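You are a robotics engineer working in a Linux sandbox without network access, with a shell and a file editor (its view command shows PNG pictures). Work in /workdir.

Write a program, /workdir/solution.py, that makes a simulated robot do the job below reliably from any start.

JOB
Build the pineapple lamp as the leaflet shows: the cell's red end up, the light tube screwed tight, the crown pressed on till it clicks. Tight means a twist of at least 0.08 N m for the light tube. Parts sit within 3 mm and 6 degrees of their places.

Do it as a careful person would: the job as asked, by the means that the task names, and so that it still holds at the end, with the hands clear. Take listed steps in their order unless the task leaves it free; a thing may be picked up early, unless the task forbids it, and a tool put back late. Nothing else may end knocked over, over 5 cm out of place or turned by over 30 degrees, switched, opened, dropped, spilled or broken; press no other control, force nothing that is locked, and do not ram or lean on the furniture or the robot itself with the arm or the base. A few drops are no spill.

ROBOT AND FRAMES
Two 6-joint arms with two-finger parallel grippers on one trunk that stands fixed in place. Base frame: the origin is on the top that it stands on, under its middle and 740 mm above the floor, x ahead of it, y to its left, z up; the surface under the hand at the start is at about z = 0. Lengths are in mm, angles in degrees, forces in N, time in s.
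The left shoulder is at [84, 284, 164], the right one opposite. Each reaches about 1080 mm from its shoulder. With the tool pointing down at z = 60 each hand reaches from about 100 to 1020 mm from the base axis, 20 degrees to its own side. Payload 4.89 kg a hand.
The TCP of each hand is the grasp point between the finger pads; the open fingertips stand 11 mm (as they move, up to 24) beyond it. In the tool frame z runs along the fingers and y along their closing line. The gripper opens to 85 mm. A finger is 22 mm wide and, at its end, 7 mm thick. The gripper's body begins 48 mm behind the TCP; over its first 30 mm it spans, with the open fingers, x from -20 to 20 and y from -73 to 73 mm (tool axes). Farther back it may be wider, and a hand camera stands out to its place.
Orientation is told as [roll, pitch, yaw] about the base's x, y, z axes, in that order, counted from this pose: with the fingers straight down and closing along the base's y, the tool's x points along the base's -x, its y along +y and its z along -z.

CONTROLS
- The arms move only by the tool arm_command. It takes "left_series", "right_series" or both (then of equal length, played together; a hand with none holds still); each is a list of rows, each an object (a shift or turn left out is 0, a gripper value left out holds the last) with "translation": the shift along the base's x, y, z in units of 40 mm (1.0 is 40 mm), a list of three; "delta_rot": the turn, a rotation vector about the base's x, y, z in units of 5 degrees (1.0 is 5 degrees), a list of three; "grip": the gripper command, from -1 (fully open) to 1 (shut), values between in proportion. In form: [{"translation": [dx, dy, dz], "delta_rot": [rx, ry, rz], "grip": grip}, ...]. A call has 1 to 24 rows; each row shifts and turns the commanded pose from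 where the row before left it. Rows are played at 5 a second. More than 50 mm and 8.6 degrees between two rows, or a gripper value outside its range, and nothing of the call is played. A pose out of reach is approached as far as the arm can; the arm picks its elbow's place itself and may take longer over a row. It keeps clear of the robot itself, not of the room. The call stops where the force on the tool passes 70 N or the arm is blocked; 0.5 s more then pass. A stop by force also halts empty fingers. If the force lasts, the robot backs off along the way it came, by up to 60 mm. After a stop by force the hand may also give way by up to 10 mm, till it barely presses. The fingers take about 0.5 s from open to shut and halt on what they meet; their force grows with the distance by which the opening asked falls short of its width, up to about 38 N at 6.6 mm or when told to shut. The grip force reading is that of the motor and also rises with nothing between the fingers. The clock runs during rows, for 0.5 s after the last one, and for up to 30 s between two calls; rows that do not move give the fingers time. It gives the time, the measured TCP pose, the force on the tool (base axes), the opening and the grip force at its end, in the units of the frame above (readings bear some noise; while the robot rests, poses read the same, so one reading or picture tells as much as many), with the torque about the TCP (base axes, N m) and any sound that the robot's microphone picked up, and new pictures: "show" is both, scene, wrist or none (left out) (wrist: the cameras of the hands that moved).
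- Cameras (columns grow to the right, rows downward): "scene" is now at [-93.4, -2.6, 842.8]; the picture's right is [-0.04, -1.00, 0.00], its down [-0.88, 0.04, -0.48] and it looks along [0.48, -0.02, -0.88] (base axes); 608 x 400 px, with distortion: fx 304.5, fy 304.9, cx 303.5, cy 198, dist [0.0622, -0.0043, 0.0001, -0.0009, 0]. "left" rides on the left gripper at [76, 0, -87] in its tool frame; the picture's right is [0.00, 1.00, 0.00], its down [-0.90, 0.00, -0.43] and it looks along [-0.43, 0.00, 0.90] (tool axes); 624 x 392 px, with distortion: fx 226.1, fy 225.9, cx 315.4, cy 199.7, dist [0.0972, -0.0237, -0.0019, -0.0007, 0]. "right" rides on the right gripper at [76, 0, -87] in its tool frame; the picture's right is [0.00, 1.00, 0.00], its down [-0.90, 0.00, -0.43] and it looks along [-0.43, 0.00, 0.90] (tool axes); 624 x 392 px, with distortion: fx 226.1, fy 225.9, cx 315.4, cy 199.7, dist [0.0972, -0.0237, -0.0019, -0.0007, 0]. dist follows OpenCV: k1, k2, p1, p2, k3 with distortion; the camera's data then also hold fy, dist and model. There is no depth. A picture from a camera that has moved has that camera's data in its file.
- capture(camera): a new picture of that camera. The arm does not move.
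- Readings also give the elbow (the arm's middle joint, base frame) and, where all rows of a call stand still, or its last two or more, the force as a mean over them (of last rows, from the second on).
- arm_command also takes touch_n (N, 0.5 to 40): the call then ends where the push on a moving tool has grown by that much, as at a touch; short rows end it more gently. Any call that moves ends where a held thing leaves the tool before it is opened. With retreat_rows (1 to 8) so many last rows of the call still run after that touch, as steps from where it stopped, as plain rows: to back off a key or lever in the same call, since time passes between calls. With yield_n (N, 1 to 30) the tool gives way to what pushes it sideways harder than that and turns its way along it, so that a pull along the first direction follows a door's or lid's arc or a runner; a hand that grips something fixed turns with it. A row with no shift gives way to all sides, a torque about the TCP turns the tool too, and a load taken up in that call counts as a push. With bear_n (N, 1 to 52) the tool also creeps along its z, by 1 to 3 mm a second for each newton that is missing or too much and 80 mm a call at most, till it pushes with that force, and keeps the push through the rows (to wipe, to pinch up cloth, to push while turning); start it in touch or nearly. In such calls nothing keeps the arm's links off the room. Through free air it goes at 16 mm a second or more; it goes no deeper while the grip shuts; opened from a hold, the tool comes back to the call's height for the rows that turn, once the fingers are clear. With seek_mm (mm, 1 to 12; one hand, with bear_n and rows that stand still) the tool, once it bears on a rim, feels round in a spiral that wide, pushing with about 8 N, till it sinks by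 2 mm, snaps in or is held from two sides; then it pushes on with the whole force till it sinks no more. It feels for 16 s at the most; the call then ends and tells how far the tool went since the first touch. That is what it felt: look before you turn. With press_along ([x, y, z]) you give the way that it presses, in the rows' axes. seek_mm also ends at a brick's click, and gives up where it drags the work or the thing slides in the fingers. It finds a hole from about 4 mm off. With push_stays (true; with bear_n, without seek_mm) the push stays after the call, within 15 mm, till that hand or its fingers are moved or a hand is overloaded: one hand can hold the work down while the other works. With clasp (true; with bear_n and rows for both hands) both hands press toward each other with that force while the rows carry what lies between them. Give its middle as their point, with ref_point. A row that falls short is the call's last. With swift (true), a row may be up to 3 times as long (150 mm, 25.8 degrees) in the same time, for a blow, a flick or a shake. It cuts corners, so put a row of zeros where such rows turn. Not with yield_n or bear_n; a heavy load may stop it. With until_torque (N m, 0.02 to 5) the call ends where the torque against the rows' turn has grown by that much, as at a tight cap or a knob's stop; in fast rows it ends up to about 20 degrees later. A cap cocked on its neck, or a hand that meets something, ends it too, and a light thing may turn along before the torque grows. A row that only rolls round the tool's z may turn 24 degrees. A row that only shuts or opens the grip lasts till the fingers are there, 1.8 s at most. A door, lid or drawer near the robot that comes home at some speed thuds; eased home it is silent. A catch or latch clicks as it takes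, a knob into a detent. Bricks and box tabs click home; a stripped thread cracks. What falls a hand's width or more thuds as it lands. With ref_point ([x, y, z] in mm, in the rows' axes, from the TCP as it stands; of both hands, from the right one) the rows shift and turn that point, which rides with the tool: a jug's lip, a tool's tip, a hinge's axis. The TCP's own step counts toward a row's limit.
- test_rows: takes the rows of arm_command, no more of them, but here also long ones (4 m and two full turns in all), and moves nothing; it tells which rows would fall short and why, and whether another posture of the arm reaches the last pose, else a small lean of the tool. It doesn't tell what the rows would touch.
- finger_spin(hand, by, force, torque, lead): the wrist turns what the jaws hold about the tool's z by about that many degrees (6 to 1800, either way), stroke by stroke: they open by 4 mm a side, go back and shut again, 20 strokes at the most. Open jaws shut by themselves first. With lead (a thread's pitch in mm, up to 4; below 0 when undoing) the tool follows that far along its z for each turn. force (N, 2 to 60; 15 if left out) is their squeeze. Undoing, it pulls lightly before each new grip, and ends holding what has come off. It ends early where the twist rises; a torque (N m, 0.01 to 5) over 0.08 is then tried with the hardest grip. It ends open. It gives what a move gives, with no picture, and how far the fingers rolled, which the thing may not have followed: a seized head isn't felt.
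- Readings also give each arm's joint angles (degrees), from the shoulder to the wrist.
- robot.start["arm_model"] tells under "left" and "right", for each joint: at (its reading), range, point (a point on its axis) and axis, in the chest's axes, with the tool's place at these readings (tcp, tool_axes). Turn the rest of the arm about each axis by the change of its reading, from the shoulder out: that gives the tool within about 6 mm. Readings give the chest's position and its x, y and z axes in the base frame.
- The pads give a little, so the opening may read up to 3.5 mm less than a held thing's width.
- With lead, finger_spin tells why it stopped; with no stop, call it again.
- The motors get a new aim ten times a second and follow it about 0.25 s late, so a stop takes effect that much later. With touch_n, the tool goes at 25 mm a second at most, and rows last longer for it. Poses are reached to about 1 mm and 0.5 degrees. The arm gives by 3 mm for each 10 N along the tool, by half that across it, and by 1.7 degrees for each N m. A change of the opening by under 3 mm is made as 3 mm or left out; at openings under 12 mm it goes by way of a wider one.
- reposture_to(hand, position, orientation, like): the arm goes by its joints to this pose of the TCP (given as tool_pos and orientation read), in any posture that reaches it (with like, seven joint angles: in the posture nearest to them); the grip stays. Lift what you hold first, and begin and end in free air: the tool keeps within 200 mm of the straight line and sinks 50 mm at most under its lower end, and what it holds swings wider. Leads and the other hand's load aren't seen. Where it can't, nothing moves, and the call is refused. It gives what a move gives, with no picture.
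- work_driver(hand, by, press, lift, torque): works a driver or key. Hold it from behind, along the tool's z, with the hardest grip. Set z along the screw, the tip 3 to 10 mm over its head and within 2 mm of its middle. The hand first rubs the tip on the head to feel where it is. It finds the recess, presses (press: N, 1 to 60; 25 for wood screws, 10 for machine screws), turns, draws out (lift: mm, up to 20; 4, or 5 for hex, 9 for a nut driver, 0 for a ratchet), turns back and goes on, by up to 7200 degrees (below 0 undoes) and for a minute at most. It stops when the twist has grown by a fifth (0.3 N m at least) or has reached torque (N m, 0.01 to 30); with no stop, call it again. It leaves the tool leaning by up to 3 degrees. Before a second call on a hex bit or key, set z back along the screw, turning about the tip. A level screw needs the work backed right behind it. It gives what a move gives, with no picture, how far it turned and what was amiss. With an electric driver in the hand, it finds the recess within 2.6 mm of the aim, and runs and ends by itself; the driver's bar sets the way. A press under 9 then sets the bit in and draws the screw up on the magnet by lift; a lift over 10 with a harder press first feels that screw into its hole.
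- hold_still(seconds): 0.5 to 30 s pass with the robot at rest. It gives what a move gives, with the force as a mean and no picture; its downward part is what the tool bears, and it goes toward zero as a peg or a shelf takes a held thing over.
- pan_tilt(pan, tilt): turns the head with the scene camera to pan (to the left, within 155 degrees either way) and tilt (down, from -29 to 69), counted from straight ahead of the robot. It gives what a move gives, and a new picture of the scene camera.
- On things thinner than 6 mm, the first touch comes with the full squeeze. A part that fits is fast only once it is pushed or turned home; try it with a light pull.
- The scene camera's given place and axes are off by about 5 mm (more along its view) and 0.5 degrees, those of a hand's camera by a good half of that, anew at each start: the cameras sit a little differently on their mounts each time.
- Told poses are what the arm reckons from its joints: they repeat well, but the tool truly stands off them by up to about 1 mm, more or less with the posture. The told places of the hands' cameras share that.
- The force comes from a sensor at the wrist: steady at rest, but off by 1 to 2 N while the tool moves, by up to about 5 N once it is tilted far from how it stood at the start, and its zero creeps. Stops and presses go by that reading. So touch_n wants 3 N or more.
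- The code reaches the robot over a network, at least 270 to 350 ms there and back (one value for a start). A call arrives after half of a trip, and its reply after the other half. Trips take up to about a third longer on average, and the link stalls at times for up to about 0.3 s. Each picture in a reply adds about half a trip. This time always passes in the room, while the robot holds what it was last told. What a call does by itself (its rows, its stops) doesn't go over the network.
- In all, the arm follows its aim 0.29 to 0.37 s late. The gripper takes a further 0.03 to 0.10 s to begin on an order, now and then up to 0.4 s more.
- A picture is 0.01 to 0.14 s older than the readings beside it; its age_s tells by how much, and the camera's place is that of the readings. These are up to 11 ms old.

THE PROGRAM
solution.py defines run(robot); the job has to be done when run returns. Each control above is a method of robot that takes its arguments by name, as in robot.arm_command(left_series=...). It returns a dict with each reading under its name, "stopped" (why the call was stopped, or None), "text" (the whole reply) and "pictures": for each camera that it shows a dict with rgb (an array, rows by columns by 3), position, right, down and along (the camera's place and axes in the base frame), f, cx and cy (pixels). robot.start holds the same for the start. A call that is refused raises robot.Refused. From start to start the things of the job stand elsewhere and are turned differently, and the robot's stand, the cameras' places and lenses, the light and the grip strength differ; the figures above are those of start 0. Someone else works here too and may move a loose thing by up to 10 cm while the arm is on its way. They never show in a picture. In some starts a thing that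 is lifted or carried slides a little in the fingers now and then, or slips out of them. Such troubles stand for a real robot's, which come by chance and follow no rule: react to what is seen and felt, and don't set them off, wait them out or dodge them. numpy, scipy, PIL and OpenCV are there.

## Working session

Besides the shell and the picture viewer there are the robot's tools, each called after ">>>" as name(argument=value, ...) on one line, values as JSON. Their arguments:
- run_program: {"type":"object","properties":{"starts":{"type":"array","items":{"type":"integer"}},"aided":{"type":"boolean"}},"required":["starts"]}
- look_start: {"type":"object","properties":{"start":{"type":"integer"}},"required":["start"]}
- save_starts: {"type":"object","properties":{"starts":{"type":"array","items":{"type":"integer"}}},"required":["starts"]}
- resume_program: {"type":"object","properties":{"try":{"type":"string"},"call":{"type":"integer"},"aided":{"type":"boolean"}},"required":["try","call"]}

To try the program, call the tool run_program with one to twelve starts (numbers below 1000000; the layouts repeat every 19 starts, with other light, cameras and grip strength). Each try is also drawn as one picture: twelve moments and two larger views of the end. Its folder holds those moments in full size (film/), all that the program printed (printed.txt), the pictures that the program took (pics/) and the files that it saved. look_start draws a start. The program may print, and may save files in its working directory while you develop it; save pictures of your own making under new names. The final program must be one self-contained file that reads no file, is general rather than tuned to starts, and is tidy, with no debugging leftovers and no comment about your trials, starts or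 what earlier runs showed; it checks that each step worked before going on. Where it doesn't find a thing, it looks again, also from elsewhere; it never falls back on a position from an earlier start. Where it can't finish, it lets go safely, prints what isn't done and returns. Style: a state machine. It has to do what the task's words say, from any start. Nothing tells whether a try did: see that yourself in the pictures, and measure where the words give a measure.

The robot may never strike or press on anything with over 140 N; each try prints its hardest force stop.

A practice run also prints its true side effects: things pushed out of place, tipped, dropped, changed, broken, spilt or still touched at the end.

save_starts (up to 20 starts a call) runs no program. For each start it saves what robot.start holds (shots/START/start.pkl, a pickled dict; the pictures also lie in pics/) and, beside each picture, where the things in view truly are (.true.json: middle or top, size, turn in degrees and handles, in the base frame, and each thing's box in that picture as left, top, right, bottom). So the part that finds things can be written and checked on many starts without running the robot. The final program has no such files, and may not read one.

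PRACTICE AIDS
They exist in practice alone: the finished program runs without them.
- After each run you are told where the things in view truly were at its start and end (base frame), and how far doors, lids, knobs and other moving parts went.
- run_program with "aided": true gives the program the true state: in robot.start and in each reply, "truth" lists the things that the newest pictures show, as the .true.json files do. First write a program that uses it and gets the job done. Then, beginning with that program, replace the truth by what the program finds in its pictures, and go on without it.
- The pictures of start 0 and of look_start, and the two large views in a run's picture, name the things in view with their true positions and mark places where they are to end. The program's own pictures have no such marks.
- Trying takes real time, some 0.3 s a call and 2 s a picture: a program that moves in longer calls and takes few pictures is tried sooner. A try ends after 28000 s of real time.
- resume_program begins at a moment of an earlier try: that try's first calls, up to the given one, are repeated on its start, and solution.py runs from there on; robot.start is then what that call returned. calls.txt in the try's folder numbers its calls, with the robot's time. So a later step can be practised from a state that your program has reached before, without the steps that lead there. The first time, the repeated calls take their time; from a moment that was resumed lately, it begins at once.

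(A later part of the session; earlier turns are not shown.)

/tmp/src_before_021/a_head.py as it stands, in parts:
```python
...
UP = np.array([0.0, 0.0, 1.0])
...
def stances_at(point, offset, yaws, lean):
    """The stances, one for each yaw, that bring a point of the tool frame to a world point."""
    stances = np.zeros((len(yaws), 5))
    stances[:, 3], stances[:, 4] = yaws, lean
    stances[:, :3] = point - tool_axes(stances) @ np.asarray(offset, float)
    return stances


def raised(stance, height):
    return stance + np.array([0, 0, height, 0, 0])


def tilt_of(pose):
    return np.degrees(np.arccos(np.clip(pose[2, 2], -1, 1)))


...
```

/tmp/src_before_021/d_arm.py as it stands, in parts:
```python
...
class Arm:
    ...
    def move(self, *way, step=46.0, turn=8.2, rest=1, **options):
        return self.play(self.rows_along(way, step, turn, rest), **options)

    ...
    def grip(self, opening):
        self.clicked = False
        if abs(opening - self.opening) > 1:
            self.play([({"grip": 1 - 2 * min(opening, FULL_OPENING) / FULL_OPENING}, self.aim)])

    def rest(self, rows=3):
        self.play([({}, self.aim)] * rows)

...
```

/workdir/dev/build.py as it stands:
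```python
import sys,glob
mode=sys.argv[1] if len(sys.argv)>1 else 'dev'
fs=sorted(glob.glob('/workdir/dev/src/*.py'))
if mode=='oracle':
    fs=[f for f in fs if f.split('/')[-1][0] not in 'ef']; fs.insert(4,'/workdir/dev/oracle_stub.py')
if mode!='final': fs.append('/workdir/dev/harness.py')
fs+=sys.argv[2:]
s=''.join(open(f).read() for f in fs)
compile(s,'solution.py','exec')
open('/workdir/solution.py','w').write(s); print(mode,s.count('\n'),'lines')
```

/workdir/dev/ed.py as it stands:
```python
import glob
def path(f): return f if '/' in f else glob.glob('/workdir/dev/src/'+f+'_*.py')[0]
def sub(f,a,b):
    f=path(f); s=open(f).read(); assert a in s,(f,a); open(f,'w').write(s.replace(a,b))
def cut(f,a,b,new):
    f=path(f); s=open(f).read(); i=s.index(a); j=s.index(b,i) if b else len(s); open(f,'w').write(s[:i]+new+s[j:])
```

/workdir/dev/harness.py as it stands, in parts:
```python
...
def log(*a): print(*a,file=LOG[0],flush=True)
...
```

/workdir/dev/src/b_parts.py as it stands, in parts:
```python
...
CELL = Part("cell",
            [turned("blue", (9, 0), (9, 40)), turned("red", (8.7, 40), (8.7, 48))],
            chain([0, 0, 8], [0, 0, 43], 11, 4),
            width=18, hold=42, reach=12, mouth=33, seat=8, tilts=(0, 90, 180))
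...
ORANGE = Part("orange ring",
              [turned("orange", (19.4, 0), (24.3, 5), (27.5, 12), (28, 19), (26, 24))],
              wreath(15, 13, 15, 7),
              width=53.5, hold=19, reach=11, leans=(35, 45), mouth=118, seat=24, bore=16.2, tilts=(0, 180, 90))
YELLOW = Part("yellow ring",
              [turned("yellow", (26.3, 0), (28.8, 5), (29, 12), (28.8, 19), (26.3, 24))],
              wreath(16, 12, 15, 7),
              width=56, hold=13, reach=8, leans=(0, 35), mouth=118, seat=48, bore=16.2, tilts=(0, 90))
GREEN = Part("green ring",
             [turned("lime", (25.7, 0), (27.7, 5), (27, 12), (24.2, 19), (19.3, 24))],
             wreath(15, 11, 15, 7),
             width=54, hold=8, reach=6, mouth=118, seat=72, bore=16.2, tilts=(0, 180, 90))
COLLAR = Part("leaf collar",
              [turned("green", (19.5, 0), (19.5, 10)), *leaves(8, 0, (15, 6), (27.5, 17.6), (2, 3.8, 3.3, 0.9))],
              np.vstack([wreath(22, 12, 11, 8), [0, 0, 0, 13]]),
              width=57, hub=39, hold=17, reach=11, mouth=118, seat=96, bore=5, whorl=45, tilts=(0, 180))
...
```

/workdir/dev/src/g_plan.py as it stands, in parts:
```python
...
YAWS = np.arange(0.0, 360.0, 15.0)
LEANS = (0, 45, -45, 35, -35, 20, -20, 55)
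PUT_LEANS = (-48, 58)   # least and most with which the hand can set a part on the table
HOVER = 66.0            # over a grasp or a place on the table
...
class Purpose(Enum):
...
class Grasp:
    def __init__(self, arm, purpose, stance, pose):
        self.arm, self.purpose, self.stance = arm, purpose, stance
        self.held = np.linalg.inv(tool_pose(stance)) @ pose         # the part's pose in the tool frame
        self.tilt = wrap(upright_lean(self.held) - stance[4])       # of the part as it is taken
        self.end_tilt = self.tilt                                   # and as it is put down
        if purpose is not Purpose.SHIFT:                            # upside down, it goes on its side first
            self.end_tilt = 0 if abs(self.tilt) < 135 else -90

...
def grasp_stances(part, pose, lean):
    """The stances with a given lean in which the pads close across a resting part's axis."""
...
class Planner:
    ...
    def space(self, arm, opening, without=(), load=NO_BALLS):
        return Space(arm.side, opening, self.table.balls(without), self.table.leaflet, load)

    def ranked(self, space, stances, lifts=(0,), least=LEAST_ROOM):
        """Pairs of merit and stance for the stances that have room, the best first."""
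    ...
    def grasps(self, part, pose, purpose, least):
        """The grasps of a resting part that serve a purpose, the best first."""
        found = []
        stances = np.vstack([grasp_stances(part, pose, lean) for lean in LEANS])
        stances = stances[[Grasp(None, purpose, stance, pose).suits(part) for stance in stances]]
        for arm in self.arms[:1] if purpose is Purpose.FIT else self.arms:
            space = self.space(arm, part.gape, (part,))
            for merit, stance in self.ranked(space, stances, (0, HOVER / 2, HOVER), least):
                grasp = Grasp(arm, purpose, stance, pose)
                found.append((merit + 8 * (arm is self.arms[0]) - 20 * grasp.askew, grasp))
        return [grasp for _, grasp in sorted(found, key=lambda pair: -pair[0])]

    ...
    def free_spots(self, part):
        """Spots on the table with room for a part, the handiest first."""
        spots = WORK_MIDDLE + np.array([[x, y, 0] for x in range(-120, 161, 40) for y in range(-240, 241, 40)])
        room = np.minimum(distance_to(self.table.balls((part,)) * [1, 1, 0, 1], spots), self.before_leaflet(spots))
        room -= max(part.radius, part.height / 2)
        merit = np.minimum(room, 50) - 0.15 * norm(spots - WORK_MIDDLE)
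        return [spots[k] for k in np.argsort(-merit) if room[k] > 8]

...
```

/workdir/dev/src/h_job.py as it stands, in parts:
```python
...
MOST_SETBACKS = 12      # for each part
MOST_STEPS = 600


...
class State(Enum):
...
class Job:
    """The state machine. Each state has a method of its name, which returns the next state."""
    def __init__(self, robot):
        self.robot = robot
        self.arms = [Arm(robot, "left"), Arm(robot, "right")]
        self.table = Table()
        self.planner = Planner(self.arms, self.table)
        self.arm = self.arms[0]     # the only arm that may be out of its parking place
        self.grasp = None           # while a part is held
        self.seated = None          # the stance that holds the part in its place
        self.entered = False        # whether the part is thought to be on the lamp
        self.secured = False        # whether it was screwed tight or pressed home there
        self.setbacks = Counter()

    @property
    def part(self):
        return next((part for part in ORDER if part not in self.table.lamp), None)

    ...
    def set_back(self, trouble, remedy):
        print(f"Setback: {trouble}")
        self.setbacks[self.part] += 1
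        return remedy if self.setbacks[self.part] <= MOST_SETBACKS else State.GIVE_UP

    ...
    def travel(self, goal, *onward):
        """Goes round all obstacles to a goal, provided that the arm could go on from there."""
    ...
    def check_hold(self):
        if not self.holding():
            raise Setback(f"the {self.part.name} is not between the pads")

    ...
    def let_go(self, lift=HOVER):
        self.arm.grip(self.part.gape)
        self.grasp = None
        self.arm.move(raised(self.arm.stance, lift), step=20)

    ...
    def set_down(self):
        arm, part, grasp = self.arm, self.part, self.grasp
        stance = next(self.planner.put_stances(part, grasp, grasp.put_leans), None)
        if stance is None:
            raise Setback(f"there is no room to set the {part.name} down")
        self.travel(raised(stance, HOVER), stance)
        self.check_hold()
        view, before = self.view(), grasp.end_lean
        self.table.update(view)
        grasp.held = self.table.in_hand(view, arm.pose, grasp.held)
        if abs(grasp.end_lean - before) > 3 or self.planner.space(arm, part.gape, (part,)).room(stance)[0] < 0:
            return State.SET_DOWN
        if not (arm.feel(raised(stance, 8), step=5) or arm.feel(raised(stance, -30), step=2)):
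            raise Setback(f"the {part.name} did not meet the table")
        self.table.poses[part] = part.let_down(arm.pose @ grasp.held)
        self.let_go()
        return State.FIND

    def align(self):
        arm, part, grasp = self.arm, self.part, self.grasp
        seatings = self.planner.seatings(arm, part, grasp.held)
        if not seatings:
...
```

>>> run_program(starts=[11,1,5,9], aided=true)

```text
start 11: the program ran to its end; ended at 7126 s after 3708 calls; force stops 0; side effects: none; picture: runs/023_start11/film.png
truly, at the start (base frame, mm): lamp foot middle [122.0, 83.0, 17.0], turned 109.0 degrees; lamp cell middle [269.0, 117.0, 25.0], turned 131.0 degrees; orange crystal ring middle [251.0, -186.0, 12.0], turned 53.0 degrees; yellow crystal ring middle [278.0, 29.0, 12.0], turned 48.0 degrees; green crystal ring middle [111.0, -62.0, 12.0], turned 119.0 degrees; leaf collar middle [141.0, 243.0, 10.0], turned 16.0 degrees; leaf crown middle [26.0, -162.0, 15.0], turned 48.0 degrees; leaflet middle [456.0, 155.0, 133.0], turned -93.0 degrees; sealed bead pot middle [540.0, 600.0, 39.0], turned -90.0 degrees; sealed bead pot middle [560.0, 510.0, 39.0], turned -90.0 degrees; sealed bead pot middle [530.0, 880.0, 39.0], turned -90.0 degrees; sealed bead pot middle [550.0, -360.0, 39.0], turned -90.0 degrees
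truly, at the end (base frame, mm): lamp foot middle [123.0, 83.0, 17.0], turned 108.0 degrees; yellow crystal ring middle [123.0, 83.0, 60.0], turned 79.0 degrees; green crystal ring middle [289.0, 33.0, 12.0], turned 18.0 degrees; leaf collar middle [141.0, 243.0, 10.0], turned 16.0 degrees; light tube middle [123.0, 83.0, 71.0], turned -157.0 degrees; leaf crown middle [26.0, -162.0, 15.0], turned 48.0 degrees
{'cell': 'in', 'light tube': 'mid', 'orange ring': 'none', 'yellow ring': 'in', 'green ring': 'mid', 'leaf collar': 'none', 'leaf crown': 'none'}
Setback: forced
Setback: the cell is not home
The cell is fitted.
Setback: the light tube is not between the pads
Setback: the light tube is not on the lamp
The light tube is fitted.
The orange ring is fitted.
Setback: forced
Setback: the yellow ring is not home
The yellow ring is fitted.
Setback: the green ring is not between the pads
Setback: the green ring is not on the lamp
Not done: fitting the green ring, leaf collar, leaf crown
calls 3708 real 8282 cpu 604

start 1: the program ran to its end; ended at 968 s after 482 calls; force stops 0; side effects: none; picture: runs/023_start1/film.png
truly, at the start (base frame, mm): lamp foot middle [172.0, 205.0, 17.0], turned -100.0 degrees; lamp cell middle [292.0, 6.0, 25.0], turned -111.0 degrees; orange crystal ring middle [386.0, 15.0, 12.0], turned -165.0 degrees; yellow crystal ring middle [197.0, 21.0, 12.0], turned -154.0 degrees; green crystal ring middle [347.0, 104.0, 12.0], turned 46.0 degrees; leaf collar middle [402.0, 256.0, 10.0], turned -89.0 degrees; light tube middle [275.0, -167.0, 15.0], turned -174.0 degrees; leaf crown middle [420.0, -233.0, 15.0], turned 148.0 degrees; leaflet middle [632.0, 85.0, 133.0], turned -97.0 degrees; sealed bead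 pot middle [710.0, 410.0, 39.0], turned -90.0 degrees; sealed bead pot middle [690.0, 500.0, 39.0], turned -90.0 degrees; sealed bead pot middle [700.0, -460.0, 39.0], turned -90.0 degrees
truly, at the end (base frame, mm): lamp foot middle [167.0, 131.0, 17.0], turned -120.0 degrees; orange crystal ring middle [167.0, 131.0, 36.0], turned 13.0 degrees; yellow crystal ring middle [166.0, 131.0, 60.0], turned -97.0 degrees; green crystal ring middle [167.0, 131.0, 84.0], turned 31.0 degrees; leaf collar middle [167.0, 131.0, 106.0], turned 180.0 degrees; leaf crown middle [167.0, 131.0, 137.0], turned -135.0 degrees
{'cell': 'in', 'light tube': 'in', 'orange ring': 'tilt', 'yellow ring': 'tilt', 'green ring': 'in', 'leaf collar': 'mid', 'leaf crown': 'tilt'}
Setback: forced
Setback: the cell is not home
The cell is fitted.
Setback: forced
Setback: the light tube is not home
The light tube is fitted.
Setback: the orange ring is not between the pads
The orange ring is fitted.
Setback: the yellow ring is not between the pads
The yellow ring is fitted.
Setback: forced
Setback: the green ring is not home
The green ring is fitted.
Setback: the leaf collar is not between the pads
Setback: the leaf collar is not on the lamp
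The leaf collar is fitted.
Setback: the leaf crown is not between the pads
The leaf crown is fitted.
The lamp is built.
calls 482 real 1045 cpu 77

start 5: the program ran to its end; ended at 1112 s after 547 calls; force stops 0; side effects: none; picture: runs/023_start5/film.png
truly, at the start (base frame, mm): lamp foot middle [178.0, 85.0, 17.0], turned 66.0 degrees; lamp cell middle [114.0, 224.0, 25.0], turned -120.0 degrees; yellow crystal ring middle [308.0, 63.0, 12.0], turned -107.0 degrees; green crystal ring middle [240.0, -165.0, 12.0], turned 21.0 degrees; leaf collar middle [355.0, 201.0, 10.0], turned 8.0 degrees; light tube middle [331.0, -20.0, 15.0], turned -167.0 degrees; leaf crown middle [387.0, -196.0, 15.0], turned -167.0 degrees; leaflet middle [558.0, -3.0, 133.0], turned -93.0 degrees; sealed bead pot middle [600.0, -460.0, 39.0], turned -90.0 degrees; sealed bead pot middle [610.0, 410.0, 39.0], turned -90.0 degrees
truly, at the end (base frame, mm): lamp foot middle [180.0, 88.0, 17.0], turned 41.0 degrees; orange crystal ring middle [180.0, 88.0, 36.0], turned 98.0 degrees; yellow crystal ring middle [181.0, 87.0, 60.0], turned -71.0 degrees; green crystal ring middle [181.0, 88.0, 84.0], turned 54.0 degrees; leaf collar middle [180.0, 87.0, 106.0], turned -75.0 degrees; leaf crown middle [180.0, 88.0, 137.0], turned 29.0 degrees
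{'cell': 'tilt', 'light tube': 'tilt', 'orange ring': 'tilt', 'yellow ring': 'tilt', 'green ring': 'tilt', 'leaf collar': 'mid', 'leaf crown': 'tilt'}
Setback: the cell is not between the pads
The cell is fitted.
Setback: the light tube is not between the pads
The light tube is fitted.
Setback: the orange ring is not between the pads
Setback: the orange ring is not between the pads
The orange ring is fitted.
Setback: the yellow ring is not between the pads
The yellow ring is fitted.
Setback: the green ring is not between the pads
The green ring is fitted.
Setback: the leaf collar is not between the pads
Setback: the leaf collar is not on the lamp
The leaf collar is fitted.
Setback: the leaf crown is not between the pads
The leaf crown is fitted.
The lamp is built.
calls 547 real 1184 cpu 106

start 9: the program ran to its end; ended at 987 s after 482 calls; force stops 0; side effects: none; picture: runs/023_start9/film.png
truly, at the start (base frame, mm): lamp foot middle [199.0, 112.0, 17.0], turned 8.0 degrees; lamp cell middle [350.0, 59.0, 25.0], turned 129.0 degrees; orange crystal ring middle [400.0, -72.0, 12.0], turned 104.0 degrees; yellow crystal ring middle [276.0, 233.0, 12.0], turned -159.0 degrees; green crystal ring middle [418.0, -221.0, 12.0], turned 94.0 degrees; leaf collar middle [447.0, 313.0, 10.0], turned 125.0 degrees; light tube middle [378.0, 174.0, 15.0], turned 3.0 degrees; leaf crown middle [156.0, 6.0, 15.0], turned -139.0 degrees; leaflet middle [608.0, 97.0, 133.0], turned -89.0 degrees; sealed bead pot middle [710.0, 510.0, 39.0], turned -90.0 degrees; sealed bead pot middle [700.0, -360.0, 39.0], turned -90.0 degrees; sealed bead pot middle [690.0, 600.0, 39.0], turned -90.0 degrees
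truly, at the end (base frame, mm): lamp foot middle [199.0, 112.0, 17.0], turned 5.0 degrees; orange crystal ring middle [199.0, 112.0, 36.0], turned 122.0 degrees; yellow crystal ring middle [200.0, 112.0, 60.0], turned 163.0 degrees; green crystal ring middle [199.0, 112.0, 84.0], turned 141.0 degrees; leaf collar middle [199.0, 113.0, 106.0], turned 150.0 degrees; leaf crown middle [199.0, 112.0, 137.0], turned 148.0 degrees
{'cell': 'mid', 'light tube': 'mid', 'orange ring': 'tilt', 'yellow ring': 'tilt', 'green ring': 'tilt', 'leaf collar': 'none', 'leaf crown': 'in'}
Setback: the cell is not between the pads
Setback: the cell is not on the lamp
The cell is fitted.
Setback: the light tube is not between the pads
Setback: the light tube is not home
Setback: the light tube is not between the pads
The light tube is fitted.
Setback: the orange ring is not between the pads
The orange ring is fitted.
Setback: the yellow ring is not between the pads
The yellow ring is fitted.
Setback: the green ring is not between the pads
The green ring is fitted.
The leaf collar is fitted.
Setback: forced
Setback: the leaf crown is not home
The leaf crown is fitted.
The lamp is built.
calls 482 real 1102 cpu 83
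```

```bash
cd /workdir/runs; awk '/forced drop mid green/{f=1} f' 023_start11/log.txt | grep "==\|!!\|grasp\|in_hand\|truth\|update.*green" | cut -c1-150 | sed -n 1,75p; echo; awk '/forced drop mid leaf/{f=1} f' 023_start1/log.txt | grep -B3 -A1 "truth lamp foot" | cut -c1-150 | head -30; grep -n "truth lamp foot" 023_start1/log.txt
```

```text
!! the green ring is not between the pads
== RECOVER green ring cpu 79
== SURVEY green ring cpu 79
   update 4 leaflet [362. 159.] ['green ring [140.2 158.6  12. ] t0 h0', 'leaf crown [  16.7 -161.2   14.8] t84 h-40']
== VERIFY green ring cpu 81
!! the green ring is not on the lamp
== RECOVER green ring cpu 82
== SURVEY green ring cpu 82
== FIND green ring cpu 83
   update 3 leaflet [366. 159.] ['leaf collar [142.2 243.    9.1] t0 h0', 'green ring [144.3 155.9  12. ] t180 h-90']
== PICK green ring cpu 85
   grasp right TURN [147. 166.  26.  75.  45.] -45
      truth green crystal ring [146.0, 155.0, 12.0] -90.0 180 [0.0, 24.0]
      truth green crystal ring [146.0, 155.0, 78.0] -90.0 180 [66.0, 90.0]
== SET_DOWN green ring cpu 86
      truth green crystal ring [271.0, -1.0, 95.0] -30.0 90 [62.0, 129.0]
   in_hand green ring [4.79 0.   9.89] slip [-0.04  0.    0.11] 0.2 0.68
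      truth green crystal ring [271.0, -1.0, 36.0] -30.0 90 [3.0, 70.0]
      truth green crystal ring [271.0, -1.0, 27.0] -30.0 90 [-7.0, 60.0]
      truth green crystal ring [289.0, 29.0, 12.0] -105.0 180 [0.0, 24.0]
== FIND green ring cpu 87
   update 3 leaflet [365. 156.] ['lamp foot [122.9  85.2  12. ] t0 h0', 'green ring [289.1  28.5  12. ] t180 h-90', 'leaf collar [143.7 243.7   9.1] t
== PICK green ring cpu 88
   grasp right TURN [284.  37.  26. 120.  45.] -45
      truth green crystal ring [290.0, 29.0, 78.0] -104.0 180 [66.0, 90.0]
== SET_DOWN green ring cpu 88
      truth green crystal ring [271.0, 0.0, 93.0] 150.0 90 [54.0, 132.0]
   in_hand green ring [5.91 0.   8.52] slip [0.21 0.   0.36] 0.2 0.62
      truth green crystal ring [271.0, 1.0, 36.0] 150.0 90 [-3.0, 75.0]
      truth green crystal ring [271.0, 1.0, 27.0] 150.0 90 [-12.0, 66.0]
== FIND green ring cpu 90
   update 3 leaflet [365. 157.] ['green ring [289.   30.1  12. ] t180 h-90']
== PICK green ring cpu 91
   grasp right TURN [284.  39.  26. 120.  45.] -45
      truth green crystal ring [290.0, 30.0, 12.0] -164.0 180 [0.0, 24.0]
      truth green crystal ring [290.0, 31.0, 78.0] -164.0 180 [66.0, 90.0]
== SET_DOWN green ring cpu 91
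      truth green crystal ring [270.0, -1.0, 94.0] 150.0 90 [60.0, 127.0]
   in_hand green ring [ 5.13 -0.    7.97] slip [-0.   -0.    0.04] 0.2 0.64
      truth green crystal ring [271.0, -1.0, 36.0] 150.0 90 [3.0, 70.0]
      truth green crystal ring [271.0, -1.0, 27.0] 150.0 90 [-7.0, 60.0]
      truth green crystal ring [290.0, 33.0, 12.0] 135.0 180 [0.0, 24.0]
== FIND green ring cpu 93
   update 3 leaflet [365. 156.] ['lamp foot [122.8  85.4  12. ] t0 h90', 'green ring [290.6  32.4  12. ] t180 h-90', 'leaf collar [143.6 243.9   9.1] 
== PICK green ring cpu 94
   grasp right TURN [286.  41.  26. 120.  45.] -45
      truth green crystal ring [291.0, 32.0, 78.0] 135.0 180 [66.0, 90.0]
== SET_DOWN green ring cpu 94
      truth green crystal ring [270.0, -1.0, 94.0] 150.0 90 [60.0, 128.0]
   in_hand green ring [5.56 0.   7.81] slip [-0.01  0.    0.14] 0.2 0.62
      truth green crystal ring [271.0, -1.0, 36.0] 150.0 90 [2.0, 70.0]
      truth green crystal ring [271.0, -1.0, 27.0] 150.0 90 [-7.0, 60.0]
      truth green crystal ring [288.0, 28.0, 12.0] 75.0 180 [0.0, 24.0]
== FIND green ring cpu 96
   update 3 leaflet [365. 156.] ['green ring [287.9  28.2  12. ] t180 h-90', 'leaf collar [143.6 244.2   9.1] t0 h0']
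== PICK green ring cpu 97
   grasp right TURN [283.  37.  26. 120.  45.] -45
      truth green crystal ring [288.0, 28.0, 79.0] 75.0 180 [67.0, 91.0]
== SET_DOWN green ring cpu 98
      truth green crystal ring [271.0, -1.0, 94.0] -30.0 90 [55.0, 133.0]
   in_hand green ring [4.99 0.   7.72] slip [-0.01  0.    0.13] 0.2 0.65
      truth green crystal ring [271.0, 0.0, 37.0] -30.0 90 [-2.0, 75.0]
      truth green crystal ring [271.0, 0.0, 27.0] -30.0 90 [-12.0, 66.0]
== FIND green ring cpu 99
   update 3 leaflet [365. 157.] ['green ring [289.3  29.8  12. ] t180 h-90']
== PICK green ring cpu 100
   grasp right TURN [284.  39.  26. 120.  45.] -45
      truth green crystal ring [290.0, 31.0, 12.0] 16.0 180 [0.0, 24.0]
      truth green crystal ring [290.0, 30.0, 78.0] 16.0 180 [66.0, 90.0]
== SET_DOWN green ring cpu 100
      truth green crystal ring [271.0, 1.0, 93.0] -30.0 90 [60.0, 127.0]
   in_hand green ring [5.82 0.   9.05] slip [-0.05  0.    0.13] 0.2 0.61
      truth green crystal ring [271.0, 1.0, 36.0] -29.0 90 [3.0, 69.0]
      truth green crystal ring [271.0, 1.0, 27.0] -29.0 90 [-6.0, 60.0]
      truth green crystal ring [291.0, 29.0, 12.0] -48.0 180 [0.0, 24.0]

1:      truth lamp foot [172.0, 205.0, 17.0] -100.0 0 [0.0, 33.0]
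24:      truth lamp foot [167.0, 132.0, 17.0] -99.0 0 [0.0, 33.0]
198:      truth lamp foot [169.0, 133.0, 17.0] -102.0 0 [0.0, 33.0]
```

```bash
cd /workdir/dev && export OMP_NUM_THREADS=1 && python - <<'E'
from ed import *
sub('g','''PUT_LEANS = ''','''FLIP_LEANS = (0, 70)    # for a part that is upside down
PUT_LEANS = ''')
sub('g','''        if purpose is not Purpose.SHIFT:                            # upside down, it goes on its side first
            self.end_tilt = 0 if abs(self.tilt) < 135 else -90''','''        if purpose is not Purpose.SHIFT:                            # upside down, it is tipped past its edge
            self.end_tilt = 0 if abs(self.tilt) < 135 else -65''')
sub('g','''        stances = np.vstack([grasp_stances(part, pose, lean) for lean in LEANS])
''','''        leans = LEANS if tilt_of(pose) < 135 else FLIP_LEANS
        stances = np.vstack([grasp_stances(part, pose, lean) for lean in leans])
''')
sub('h','''MOST_STEPS = 600
''','''USUAL_SET_DOWNS = 3     # for each part
MOST_STEPS = 600
''')
sub('h','''        self.setbacks = Counter()
''','''        self.setbacks = Counter()
        self.set_downs = Counter()
''')
sub('h','''        self.let_go()
        return State.FIND
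''','''        self.let_go()
        self.set_downs[part] += 1
        if self.set_downs[part] > USUAL_SET_DOWNS:
            return self.set_back(f"the {part.name} had to be set down once more", State.FIND)
        return State.FIND
''')
E
time python t_moved.py drop 6
cat > x_flip.py <<'E'


# ---- practice-only fault injection: turns parts over and lets go of them
FLIP={p:p.leans for p in (CELL,ORANGE,YELLOW,GREEN,COLLAR)}
for p in FLIP: p.leans=(45,55)
_align=Job.align
def align(self):
    p,a=self.part,self.arm
    if p in FLIP:
        p.leans=FLIP.pop(p); sp=self.planner.space(a,p.gape,(p,)); lean=-75 if p in (GREEN,ORANGE,COLLAR) else -45
        for spot in self.planner.free_spots(p)[:30]:
            R=self.planner.ranked(sp,stances_at(spot+UP*(92 if lean<-50 else 45),[0,0,0],YAWS,lean),(0,40),8)
            if R: break
        self.travel(raised(R[0][1],40)); a.move(R[0][1]); log('#### forced drop',p.name); a.grip(p.gape); a.grip(0); a.rest(8); self.check_hold()
    return _align(self)
Job.align=align
E
python build.py dev x_flip.py
```

```text
1 of 114
18 1 LOOP orange ring NNNNNN  right
dev 1803 lines
real	3m37.763s
user	5m40.805s
sys	0m0.379s
```

>>> run_program(starts=[11,2,8], aided=true)

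```text
start 11: the program ran to its end; ended at 1013 s after 498 calls; force stops 0; side effects: none; picture: runs/024_start11/film.png
truly, at the start (base frame, mm): lamp foot middle [122.0, 83.0, 17.0], turned 109.0 degrees; lamp cell middle [269.0, 117.0, 25.0], turned 131.0 degrees; orange crystal ring middle [251.0, -186.0, 12.0], turned 53.0 degrees; yellow crystal ring middle [278.0, 29.0, 12.0], turned 48.0 degrees; green crystal ring middle [111.0, -62.0, 12.0], turned 119.0 degrees; leaf collar middle [141.0, 243.0, 10.0], turned 16.0 degrees; leaf crown middle [26.0, -162.0, 15.0], turned 48.0 degrees; leaflet middle [456.0, 155.0, 133.0], turned -93.0 degrees; sealed bead pot middle [540.0, 600.0, 39.0], turned -90.0 degrees; sealed bead pot middle [560.0, 510.0, 39.0], turned -90.0 degrees; sealed bead pot middle [530.0, 880.0, 39.0], turned -90.0 degrees; sealed bead pot middle [550.0, -360.0, 39.0], turned -90.0 degrees
truly, at the end (base frame, mm): lamp foot middle [122.0, 83.0, 17.0], turned 108.0 degrees; yellow crystal ring middle [122.0, 84.0, 60.0], turned 106.0 degrees; green crystal ring middle [123.0, 83.0, 84.0], turned -136.0 degrees; leaf collar middle [122.0, 83.0, 106.0], turned 120.0 degrees; leaf crown middle [122.0, 83.0, 137.0], turned -14.0 degrees
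Setback: the cell is not between the pads
The cell is fitted.
The light tube is fitted.
Setback: the orange ring is not between the pads
The orange ring is fitted.
Setback: the yellow ring has swivelled in the fingers
The yellow ring is fitted.
Setback: the right arm stopped: stopped in row 2 (right hand): the arm was blocked (forearm on something outside); the commanded pose is now the measured one
Setback: the green ring has swivelled in the fingers
The green ring is fitted.
Setback: the right arm stopped: stopped in row 2 (right hand): the arm was blocked (forearm on something outside); the commanded pose is now the measured one
Setback: the leaf collar has swivelled in the fingers
The leaf collar is fitted.
The leaf crown is fitted.
The lamp is built.
calls 498 real 1158 cpu 91

start 2: the program ran to its end; ended at 1165 s after 556 calls; force stops 0; side effects: none; picture: runs/024_start2/film.png
truly, at the start (base frame, mm): lamp foot middle [131.0, 62.0, 17.0], turned -98.0 degrees; lamp cell middle [327.0, 180.0, 25.0], turned -154.0 degrees; orange crystal ring middle [215.0, -124.0, 12.0], turned 127.0 degrees; yellow crystal ring middle [16.0, -96.0, 12.0], turned 97.0 degrees; green crystal ring middle [312.0, 106.0, 12.0], turned -77.0 degrees; leaf collar middle [234.0, 200.0, 10.0], turned 140.0 degrees; light tube middle [104.0, 179.0, 15.0], turned 126.0 degrees; leaf crown middle [300.0, -9.0, 15.0], turned 36.0 degrees; sealed bead pot middle [610.0, 510.0, 39.0], turned -90.0 degrees; sealed bead pot middle [590.0, 600.0, 39.0], turned -90.0 degrees; leaflet middle [527.0, 179.0, 133.0], turned -101.0 degrees; sealed bead pot middle [600.0, -360.0, 39.0], turned -90.0 degrees
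truly, at the end (base frame, mm): lamp foot middle [133.0, 63.0, 17.0], turned -107.0 degrees; lamp cell middle [134.0, 64.0, 33.0], turned -70.0 degrees; orange crystal ring middle [134.0, 63.0, 36.0], turned 136.0 degrees; yellow crystal ring middle [133.0, 63.0, 60.0], turned 163.0 degrees; green crystal ring middle [133.0, 63.0, 84.0], turned -119.0 degrees; leaf collar middle [133.0, 63.0, 106.0], turned 150.0 degrees; leaf crown middle [133.0, 63.0, 137.0], turned -28.0 degrees
Setback: the cell is not between the pads
Setback: the fingers met something on the way to the cell
The cell is fitted.
The light tube is fitted.
Setback: the right arm stopped: stopped in row 2 (right hand): the arm was blocked (forearm on something outside); the commanded pose is now the measured one
The orange ring is fitted.
Setback: the right arm stopped: stopped in row 3 (right hand): the held thing left the tool; the commanded pose is now the measured one
The yellow ring is fitted.
Setback: the right arm stopped: stopped in row 2 (right hand): the arm was blocked (forearm on something outside); the commanded pose is now the measured one
Setback: the right arm stopped: stopped in row 5 (right hand): the held thing left the tool; the commanded pose is now the measured one
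Setback: the fingers met something on the way to the green ring
Setback: the fingers met something on the way to the green ring
The green ring is fitted.
Setback: the leaf collar is not between the pads
The leaf collar is fitted.
The leaf crown is fitted.
The lamp is built.
calls 556 real 1334 cpu 116

start 8: the program ran to its end; ended at 1077 s after 484 calls; force stops 0; side effects: none; picture: runs/024_start8/film.png
truly, at the start (base frame, mm): lamp foot middle [136.0, -119.0, 17.0], turned 94.0 degrees; lamp cell middle [447.0, -70.0, 25.0], turned 103.0 degrees; orange crystal ring middle [297.0, -164.0, 12.0], turned -68.0 degrees; yellow crystal ring middle [332.0, 188.0, 12.0], turned -5.0 degrees; green crystal ring middle [310.0, 50.0, 12.0], turned -112.0 degrees; leaf collar middle [402.0, 14.0, 10.0], turned -60.0 degrees; light tube middle [360.0, 391.0, 15.0], turned 144.0 degrees; leaf crown middle [213.0, 192.0, 15.0], turned 109.0 degrees; leaflet middle [637.0, 84.0, 133.0], turned -86.0 degrees; sealed bead pot middle [700.0, -360.0, 39.0], turned -90.0 degrees; sealed bead pot middle [710.0, 510.0, 39.0], turned -90.0 degrees; sealed bead pot middle [690.0, 600.0, 39.0], turned -90.0 degrees
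truly, at the end (base frame, mm): lamp foot middle [136.0, -119.0, 17.0], turned 94.0 degrees; orange crystal ring middle [297.0, -164.0, 12.0], turned -68.0 degrees; yellow crystal ring middle [332.0, 188.0, 12.0], turned -5.0 degrees; green crystal ring middle [310.0, 50.0, 12.0], turned -112.0 degrees; leaf collar middle [402.0, 14.0, 10.0], turned -60.0 degrees; light tube middle [136.0, -119.0, 71.0], turned -102.0 degrees; leaf crown middle [213.0, 192.0, 15.0], turned 109.0 degrees
Setback: the left arm stopped: stopped in row 4 (left hand): the held thing left the tool; the commanded pose is now the measured one
Setback: the cell is not between the pads
Setback: the left arm stopped: stopped in row 4 (left hand): the held thing left the tool; the commanded pose is now the measured one
Setback: the left arm stopped: stopped in row 4 (left hand): the held thing left the tool; the commanded pose is now the measured one
The cell is fitted.
The light tube is fitted.
Setback: the orange ring is not where it was
Setback: the orange ring is not where it was
Setback: the orange ring is not where it was
Setback: the orange ring is not where it was
Setback: the orange ring is not where it was
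Setback: the orange ring is not where it was
Setback: the orange ring is not where it was
Setback: the orange ring is not where it was
Setback: the orange ring is not where it was
Setback: the orange ring is not where it was
Setback: the orange ring is not where it was
Setback: the orange ring is not where it was
Setback: the orange ring is not where it was
Not done: fitting the orange ring, yellow ring, green ring, leaf collar, leaf crown
calls 484 real 1019 cpu 118
```

```bash
cd /workdir/runs && grep -h -B3 "^!! .*blocked" 024*/log.txt | cut -c1-140; echo; awk '/FIND light/{exit} /FIND cell/{f=1} f' 024_start8/log.txt | grep "!!\|grasp\|in_hand\|truth lamp cell\|update.*cell\|####\|o 1[5-9]" | cut -c1-150; echo;  awk '/FIND light/{exit} /FIND cell/{f=1} f' 024_start2/log.txt | grep "!!\|grasp\|in_hand\|truth lamp cell\|update.*cell\|####\|touch" | cut -c1-150 | head -40
```

```text
   333 t702 r n16 [268.5, 0.3, 133.2] [0.7, -75.1, 14.2] F [0.6, 0.1, -1.3] T [-0.02, -0.18, 0.05] o 52.8 47.0  
      truth green crystal ring [285.0, 4.0, 95.0] 98.0 120 [61.0, 130.0]
   334 t703 r n2 [269.7, 0.2, 97.2] [0.5, -75.0, 14.5] F [0.4, 0.3, -0.7] T [-0.04, -0.11, 0.03] o 52.8 47.5  stopped in row 2 (right hand):
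!! the right arm stopped: stopped in row 2 (right hand): the arm was blocked (forearm on something outside); the commanded pose is now the m
--
   387 t799 r n16 [270.1, 1.0, 131.9] [-0.6, -75.0, 15.7] F [0.6, 0.7, -0.8] T [-0.04, -0.17, 0.0] o 58.0 45.8  
      truth leaf collar [285.0, 5.0, 98.0] -166.0 120 [67.0, 130.0]
   388 t800 r n2 [269.9, 0.8, 97.0] [-0.8, -75.0, 15.9] F [0.6, 0.0, -0.3] T [-0.04, -0.11, 0.08] o 58.0 46.0  stopped in row 2 (right hand)
!! the right arm stopped: stopped in row 2 (right hand): the arm was blocked (forearm on something outside); the commanded pose is now the m
--
   221 t481 r n17 [389.8, -80.0, 132.1] [0.2, -75.3, 14.9] F [-0.5, -0.5, -2.5] T [0.18, -0.06, 0.0] o 54.1 45.6  
      truth orange crystal ring [404.0, -76.0, 118.0] 111.0 120 [83.0, 153.0]
   222 t484 r n2 [389.9, -79.8, 115.5] [0.8, -75.4, 14.4] F [-0.7, -0.5, -3.4] T [0.2, -0.2, -0.03] o 54.1 46.2  stopped in row 2 (right han
!! the right arm stopped: stopped in row 2 (right hand): the arm was blocked (forearm on something outside); the commanded pose is now the m
--
   353 t744 r n16 [349.6, 80.4, 133.0] [0.1, -74.8, 30.0] F [-0.3, -0.6, -2.7] T [0.22, -0.04, -0.02] o 52.0 40.7  
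      truth green crystal ring [369.0, 89.0, 110.0] -34.0 120 [72.0, 149.0]
   354 t746 r n2 [349.5, 79.6, 114.5] [-1.0, -75.1, 31.1] F [-0.4, -1.0, -2.7] T [0.21, -0.04, 0.02] o 52.0 40.5  stopped in row 2 (right ha
!! the right arm stopped: stopped in row 2 (right hand): the arm was blocked (forearm on something outside); the commanded pose is now the m

   update 3 leaflet [546.  75.] ['cell [447.5 -70.3  24. ] t0 h0']
   grasp left FIT [454. -76.  51. -45.  45.] 45
   34 t85 l n1 [452.7, -77.0, 51.5] [-0.1, 45.1, -45.1] F [-1.3, -0.1, 2.6] T [-0.21, -0.3, 0.0] o 17.7 46.6  
      truth lamp cell [447.0, -72.0, 25.0] 102.0 0 [0.0, 50.0]
!! the left arm stopped: stopped in row 4 (left hand): the held thing left the tool; the commanded pose is now the measured one
   update 8 leaflet [560.  85.] ['yellow ring [338.1 194.6  12. ] t0 h0', 'green ring [317.2  55.1  12. ] t0 h-71', 'lamp foot [ 142.3 -115.5   12. ] 
   update 3 leaflet [545.  75.] ['leaf collar [402.3  13.7   9.1] t0 h-180', 'cell [446.4 -72.3  24. ] t0 h0', 'orange ring [ 297.1 -163.5   12. ] t0 
   grasp left FIT [453. -78.  51. -45.  45.] 45
   54 t131 l n1 [452.9, -78.4, 51.0] [-0.3, 45.0, -45.1] F [-1.4, -0.2, 3.0] T [-0.19, -0.33, -0.06] o 17.7 47.0  
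      truth lamp cell [446.0, -72.0, 91.0] 102.0 0 [66.0, 116.0]
   55 t132 l n4 [453.0, -78.3, 116.8] [-0.3, 45.0, -45.1] F [-1.6, 0.0, 1.8] T [-0.18, -0.31, -0.06] o 17.7 46.8  
      truth lamp cell [244.0, -63.0, 76.0] 30.0 90 [63.0, 88.0]
   57 t137 l n15 [230.5, -40.2, 84.9] [-0.2, -45.2, -59.9] F [1.2, 0.7, -0.8] T [0.0, 0.04, -0.23] o 17.7 47.2  
      truth lamp cell [244.0, -63.0, 35.0] 30.0 90 [23.0, 48.0]
   58 t138 l n2 [231.0, -40.5, 44.6] [-0.2, -45.1, -59.9] F [1.4, 1.1, -0.6] T [-0.01, 0.08, -0.26] o 17.7 46.7  
#### forced drop cell
      truth lamp cell [246.0, -63.0, 9.0] 29.0 90 [-3.0, 21.0]
!! the cell is not between the pads
   update 8 leaflet [560.  85.] ['yellow ring [338.1 194.5  12. ] t0 h0', 'green ring [317.2  55.1  12. ] t0 h0', 'lamp foot [ 142.2 -115.5   12. ] t0
   update 5 leaflet [560.  85.] ['orange ring [ 296.8 -164.1   12. ] t0 h102', 'lamp foot [ 136.  -119.3   12. ] t0 h0', 'green ring [310.1  49.5  12.
   grasp left TURN [234. -43.  29. -61. -35.] 55
   80 t188 l n1 [235.4, -42.9, 28.3] [0.0, -35.1, -60.9] F [0.7, 0.8, 0.0] T [-0.04, 0.03, -0.14] o 17.9 46.7  
      truth lamp cell [247.0, -63.0, 75.0] 28.0 90 [63.0, 88.0]
   81 t190 l n4 [235.4, -43.0, 94.9] [0.0, -35.0, -60.9] F [0.6, 1.0, -1.4] T [-0.11, -0.02, -0.18] o 17.9 46.9  
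      truth lamp cell [230.0, -41.0, 91.0] 92.0 1 [66.0, 116.0]
   83 t194 l n14 [239.7, -57.6, 114.9] [0.0, 54.8, -60.1] F [-1.7, 0.1, 2.5] T [-0.31, -0.27, -0.07] o 17.9 46.3  
   in_hand cell [-28.66   0.    43.88] slip [0.09 0.   0.09] -0.0 0.74
      truth lamp cell [230.0, -41.0, 34.0] 89.0 0 [9.0, 59.0]
   85 t201 l n13 touch_n=5 [239.5, -57.2, 57.2] [0.0, 54.7, -60.1] F [-1.6, -0.2, 3.0] T [-0.33, -0.3, -0.05] o 17.7 47.5  
      truth lamp cell [230.0, -41.0, 25.0] 89.0 0 [0.0, 50.0]
   86 t203 l n21 touch_n=5 [239.6, -57.7, 48.1] [0.1, 54.8, -60.1] F [-2.0, -0.1, 4.3] T [-0.26, -0.31, -0.12] o 17.7 47.2  stopped in row 7 (left han
   grasp left FIT [230. -42.  54. -60.   0.] 0
   99 t224 l n1 [229.9, -41.9, 54.1] [-0.2, -0.1, -60.0] F [-0.3, 0.9, 1.5] T [-0.1, -0.03, 0.0] o 17.7 46.8  
      truth lamp cell [231.0, -44.0, 26.0] 89.0 5 [0.0, 51.0]
!! the left arm stopped: stopped in row 4 (left hand): the held thing left the tool; the commanded pose is now the measured one
      truth lamp cell [230.0, -42.0, 25.0] 89.0 0 [0.0, 50.0]
   update 8 leaflet [560.  85.] ['green ring [317.3  55.1  12. ] t0 h-131', 'yellow ring [338.  194.6  12. ] t0 h81', 'lamp foot [ 142.3 -115.5   12. 
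   update 5 leaflet [560.  85.] ['lamp foot [ 135.7 -119.5   12. ] t0 h0', 'green ring [310.1  49.4  12. ] t0 h0', 'leaf collar [402.6  13.5   9.1] t0
   grasp left FIT [230. -43.  54. -60.   0.] 0
   119 t268 l n1 [230.3, -41.6, 54.3] [0.1, 0.0, -60.1] F [-0.4, 0.5, 1.4] T [-0.05, -0.01, 0.04] o 17.7 46.7  
      truth lamp cell [195.0, -56.0, 9.0] 112.0 90 [-3.0, 21.0]
!! the left arm stopped: stopped in row 4 (left hand): the held thing left the tool; the commanded pose is now the measured one
   update 8 leaflet [551.  85.] ['green ring [317.2  55.1  12. ] t0 h0', 'lamp foot [ 142.3 -115.4   12. ] t0 h0', 'orange ring [ 304.5 -159.9   12. ]
   update 5 leaflet [551.  85.] ['cell [196.3 -55.8   9. ] t90 h-158', 'green ring [310.4  49.6  12. ] t0 h-180', 'lamp foot [ 136.  -119.4   12. ] t0
   grasp left SHIFT [ 180.  -62.   27. -133.    0.] 0
      truth lamp cell [192.0, -49.0, 9.0] 137.0 90 [-2.0, 19.0]
   139 t312 l n1 [180.3, -61.9, 26.9] [0.1, 0.1, -133.5] F [-0.7, 0.3, 1.3] T [-0.04, -0.09, 0.01] o 17.7 46.9  
      truth lamp cell [192.0, -49.0, 75.0] 137.0 90 [64.0, 85.0]
   140 t314 l n4 [180.1, -61.3, 92.8] [0.1, 0.1, -133.5] F [-0.5, 0.3, 0.0] T [-0.04, -0.05, 0.01] o 17.7 46.3  
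      truth lamp cell [230.0, -38.0, 74.0] -149.0 90 [64.0, 85.0]
   142 t318 l n10 [239.4, -53.2, 92.5] [-0.2, -0.1, -59.8] F [-1.1, 0.4, 0.5] T [-0.07, -0.18, 0.0] o 17.7 46.3  
   in_hand cell [41.08  0.   18.12] slip [0.17 0.   0.12] -0.0 0.85
      truth lamp cell [230.0, -39.0, 17.0] -149.0 90 [7.0, 28.0]
   144 t323 l n13 touch_n=5 [239.2, -54.2, 35.0] [0.0, 0.3, -59.8] F [-0.3, 0.4, 0.9] T [-0.04, -0.07, 0.01] o 17.7 46.5  
      truth lamp cell [230.0, -40.0, 9.0] -150.0 90 [-2.0, 19.0]
   145 t326 l n21 touch_n=5 [239.2, -54.9, 26.9] [0.0, 0.3, -59.8] F [-0.2, 0.4, 1.6] T [-0.04, -0.04, 0.03] o 17.7 46.8  stopped in row 7 (left hand)
   grasp left TURN [244. -62.  27. -59.  45.] -45
   158 t347 l n1 [244.2, -62.3, 27.7] [0.1, 45.1, -59.4] F [-1.7, -0.3, 3.3] T [-0.24, -0.31, -0.09] o 17.7 46.9  
      truth lamp cell [230.0, -39.0, 74.0] -149.0 90 [64.0, 85.0]
   159 t348 l n4 [244.0, -62.2, 93.3] [0.1, 45.1, -59.4] F [-1.7, -0.3, 2.1] T [-0.21, -0.27, -0.09] o 17.7 47.2  
      truth lamp cell [230.0, -40.0, 91.0] -162.0 0 [66.0, 115.0]
   161 t353 l n14 [220.8, -23.5, 117.3] [0.1, -45.0, -60.0] F [0.9, 0.7, -1.2] T [-0.02, -0.01, -0.22] o 17.7 46.7  
   in_hand cell [22.73  0.   49.58] slip [-0.27  0.    0.01] 0.2 0.59
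      truth lamp cell [230.0, -40.0, 33.0] -161.0 0 [8.0, 58.0]
   163 t359 l n13 touch_n=5 [220.8, -23.6, 60.0] [0.1, -45.0, -60.0] F [0.7, 0.8, -0.7] T [0.0, -0.01, -0.17] o 17.7 47.0  
      truth lamp cell [230.0, -40.0, 25.0] -161.0 0 [0.0, 50.0]
   164 t361 l n21 touch_n=5 [220.9, -23.9, 51.8] [0.1, -45.0, -60.0] F [0.8, 0.7, -0.8] T [-0.06, -0.04, -0.2] o 17.7 47.1  stopped in row 7 (left han
   grasp left FIT [230. -41.  54. -60.   0.] 0
   177 t382 l n1 [230.5, -40.2, 54.1] [-0.1, 0.1, -59.9] F [-0.6, 0.0, 1.5] T [0.01, -0.06, 0.01] o 17.7 47.1  
      truth lamp cell [230.0, -40.0, 91.0] -161.0 0 [66.0, 115.0]
   178 t383 l n4 [230.4, -40.4, 119.7] [-0.1, 0.1, -59.9] F [-0.6, 0.2, 0.1] T [0.0, -0.08, 0.0] o 17.7 46.6  
      truth lamp cell [145.0, -152.0, 71.0] -177.0 0 [47.0, 96.0]
   180 t386 l n5 [145.2, -152.4, 100.9] [-0.2, 0.0, -74.9] F [-0.4, 0.5, 0.3] T [-0.03, -0.06, 0.01] o 17.7 47.0  
   in_hand cell [-0.74  0.   54.16] slip [0.01 0.   0.06] 0.1 0.82
      truth lamp cell [136.0, -118.0, 69.0] -176.0 0 [44.0, 94.0]
   182 t388 l n3 [135.8, -118.5, 100.7] [-0.1, 0.2, -74.9] F [-0.7, 0.1, 0.4] T [-0.02, -0.1, 0.02] o 17.7 47.5  
      truth lamp cell [136.0, -118.0, 33.0] -176.0 0 [8.0, 58.0]
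   183 t392 l n17 touch_n=5 [135.8, -118.4, 64.0] [-0.1, 0.2, -74.9] F [-0.1, -0.3, 1.9] T [0.01, -0.05, 0.01] o 17.7 46.5  stopped in row 15 (left ha
   184 t394 l n2 [135.8, -118.4, 64.0] [0.0, 0.2, -74.9] F [-0.6, 0.6, 3.6] T [0.0, -0.1, 0.02] o 17.7 47.1  
   185 t395 l n2 [135.8, -118.4, 64.0] [0.0, 0.2, -74.9] F [-1.1, 2.0, 8.7] T [0.03, -0.07, 0.01] o 17.7 46.8  
   186 t396 l n2 [135.8, -118.5, 64.0] [0.0, 0.2, -74.9] F [-1.3, 2.8, 11.3] T [0.04, -0.07, 0.02] o 17.7 46.5  
   187 t398 l n2 [135.9, -118.6, 64.0] [0.0, 0.2, -74.9] F [-1.9, 4.1, 16.5] T [0.11, -0.05, 0.02] o 17.7 46.6  
   188 t399 l n2 [135.9, -118.8, 64.0] [0.0, 0.2, -74.9] F [-1.9, 4.7, 18.7] T [0.13, -0.02, 0.02] o 17.7 46.2  
   189 t401 l n2 [136.0, -119.3, 64.2] [0.0, 0.2, -74.9] F [-2.5, 5.9, 23.9] T [0.15, -0.03, 0.02] o 17.7 46.4  
   190 t402 l n2 [136.0, -119.3, 64.1] [-0.1, 0.0, -74.9] F [-2.7, 4.0, 25.6] T [0.11, -0.02, 0.02] o 17.7 47.0  
   191 t403 l n2 [135.9, -119.3, 62.6] [-0.1, -0.1, -74.9] F [-3.4, 4.5, 27.2] T [0.03, -0.07, 0.02] o 17.7 46.3  
   192 t405 l n2 [135.9, -119.4, 62.6] [-0.1, -0.1, -75.0] F [-1.5, -0.2, 7.6] T [-0.12, -0.11, 0.01] o 17.7 47.3  

   update 3 leaflet [484. 177.] ['green ring [312.6 106.2  12. ] t0 h-180', 'cell [327.3 180.   24. ] t0 h0']
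   grasp right FIT [332. 188.  51.  60.  45.] 45
   33 t87 r n11 touch_n=5 [331.7, 187.0, 50.6] [-0.2, 45.1, 59.8] F [1.0, 0.5, 0.3] T [0.0, -0.01, -0.03] o 32.3 0.1  
      truth lamp cell [327.0, 179.0, 90.0] -154.0 0 [66.0, 115.0]
      truth lamp cell [403.0, 63.0, 75.0] 155.0 87 [61.0, 89.0]
      truth lamp cell [403.0, 63.0, 34.0] 155.0 87 [21.0, 48.0]
#### forced drop cell
      truth lamp cell [380.0, 67.0, 9.0] -2.0 90 [-1.0, 20.0]
!! the cell is not between the pads
   update 8 leaflet [484. 177.] ['green ring [321.  105.1  12. ] t0 h0', 'lamp foot [137.   60.5  12. ] t0 h0', 'orange ring [ 223.1 -128.8   12. ] t0
   update 4 leaflet [484. 177.] ['leaf collar [234.3 200.5   9.1] t0 h0', 'cell [380.2  68.3   9. ] t90 h-92', 'green ring [312.3 106.6  12. ] t0 h0',
   grasp right TURN [379.  43.  29.  88. -35.] 55
   59 t147 r n11 touch_n=5 [380.0, 43.2, 35.4] [0.0, -34.9, 88.3] F [-0.3, -1.6, -0.3] T [0.17, 0.04, -0.08] o 32.3 0.0  stopped in row 11 (right hand
!! the fingers met something on the way to the cell
   update 8 leaflet [484. 177.] ['green ring [321.  105.1  12. ] t0 h0', 'cell [389.3  66.1   9. ] t90 h-93', 'leaf collar [241.5 199.9   9.1] t0 h0',
   update 5 leaflet [484. 177.] ['leaf collar [234.2 200.1   9.1] t0 h0', 'cell [380.  68.   9.] t90 h-92', 'green ring [312.3 106.3  12. ] t0 h180', 
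   grasp right TURN [379.  43.  29.  88. -35.] 55
   76 t193 r n11 touch_n=5 [379.0, 43.4, 29.8] [-0.2, -34.8, 88.0] F [-1.9, -1.3, 2.9] T [-0.01, -0.21, -0.1] o 32.3 1.0  
      truth lamp cell [380.0, 68.0, 74.0] -1.0 90 [63.0, 85.0]
      truth lamp cell [231.0, -79.0, 92.0] -46.0 0 [67.0, 116.0]
   in_hand cell [-29.37   0.    44.47] slip [-0.14  0.   -0.09] 0.1 0.73
      truth lamp cell [230.0, -80.0, 34.0] -46.0 0 [9.0, 58.0]
   82 t206 r n13 touch_n=5 [247.6, -69.8, 57.8] [-0.4, 55.2, 29.6] F [0.6, 0.2, 0.1] T [0.0, -0.09, -0.02] o 17.7 49.1  
      truth lamp cell [230.0, -80.0, 25.0] -46.0 0 [0.0, 50.0]
   83 t209 r n21 touch_n=5 [247.6, -69.7, 49.3] [-0.4, 55.3, 29.6] F [1.0, 0.0, 0.4] T [-0.04, -0.01, -0.07] o 17.7 48.7  stopped in row 7 (right hand
   grasp right FIT [231. -79.  54.  75.   0.] 0
   95 t230 r n11 touch_n=5 [230.8, -79.3, 54.1] [-0.1, 0.1, 74.9] F [0.3, -0.5, 0.3] T [0.1, 0.04, 0.02] o 32.3 0.0  
      truth lamp cell [231.0, -80.0, 91.0] -46.0 0 [67.0, 116.0]
      truth lamp cell [148.0, 95.0, 71.0] -61.0 1 [46.0, 96.0]
   in_hand cell [-0.11 -0.   54.22] slip [-0.1  -0.    0.02] 0.1 0.87
      truth lamp cell [132.0, 62.0, 71.0] -61.0 0 [47.0, 96.0]
      truth lamp cell [132.0, 63.0, 33.0] -61.0 0 [8.0, 58.0]
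   102 t243 r n17 touch_n=5 [132.4, 63.0, 62.2] [0.1, 0.1, 60.1] F [0.2, -1.0, 1.2] T [0.18, 0.05, 0.03] o 17.7 48.8  stopped in row 16 (right hand): 
```

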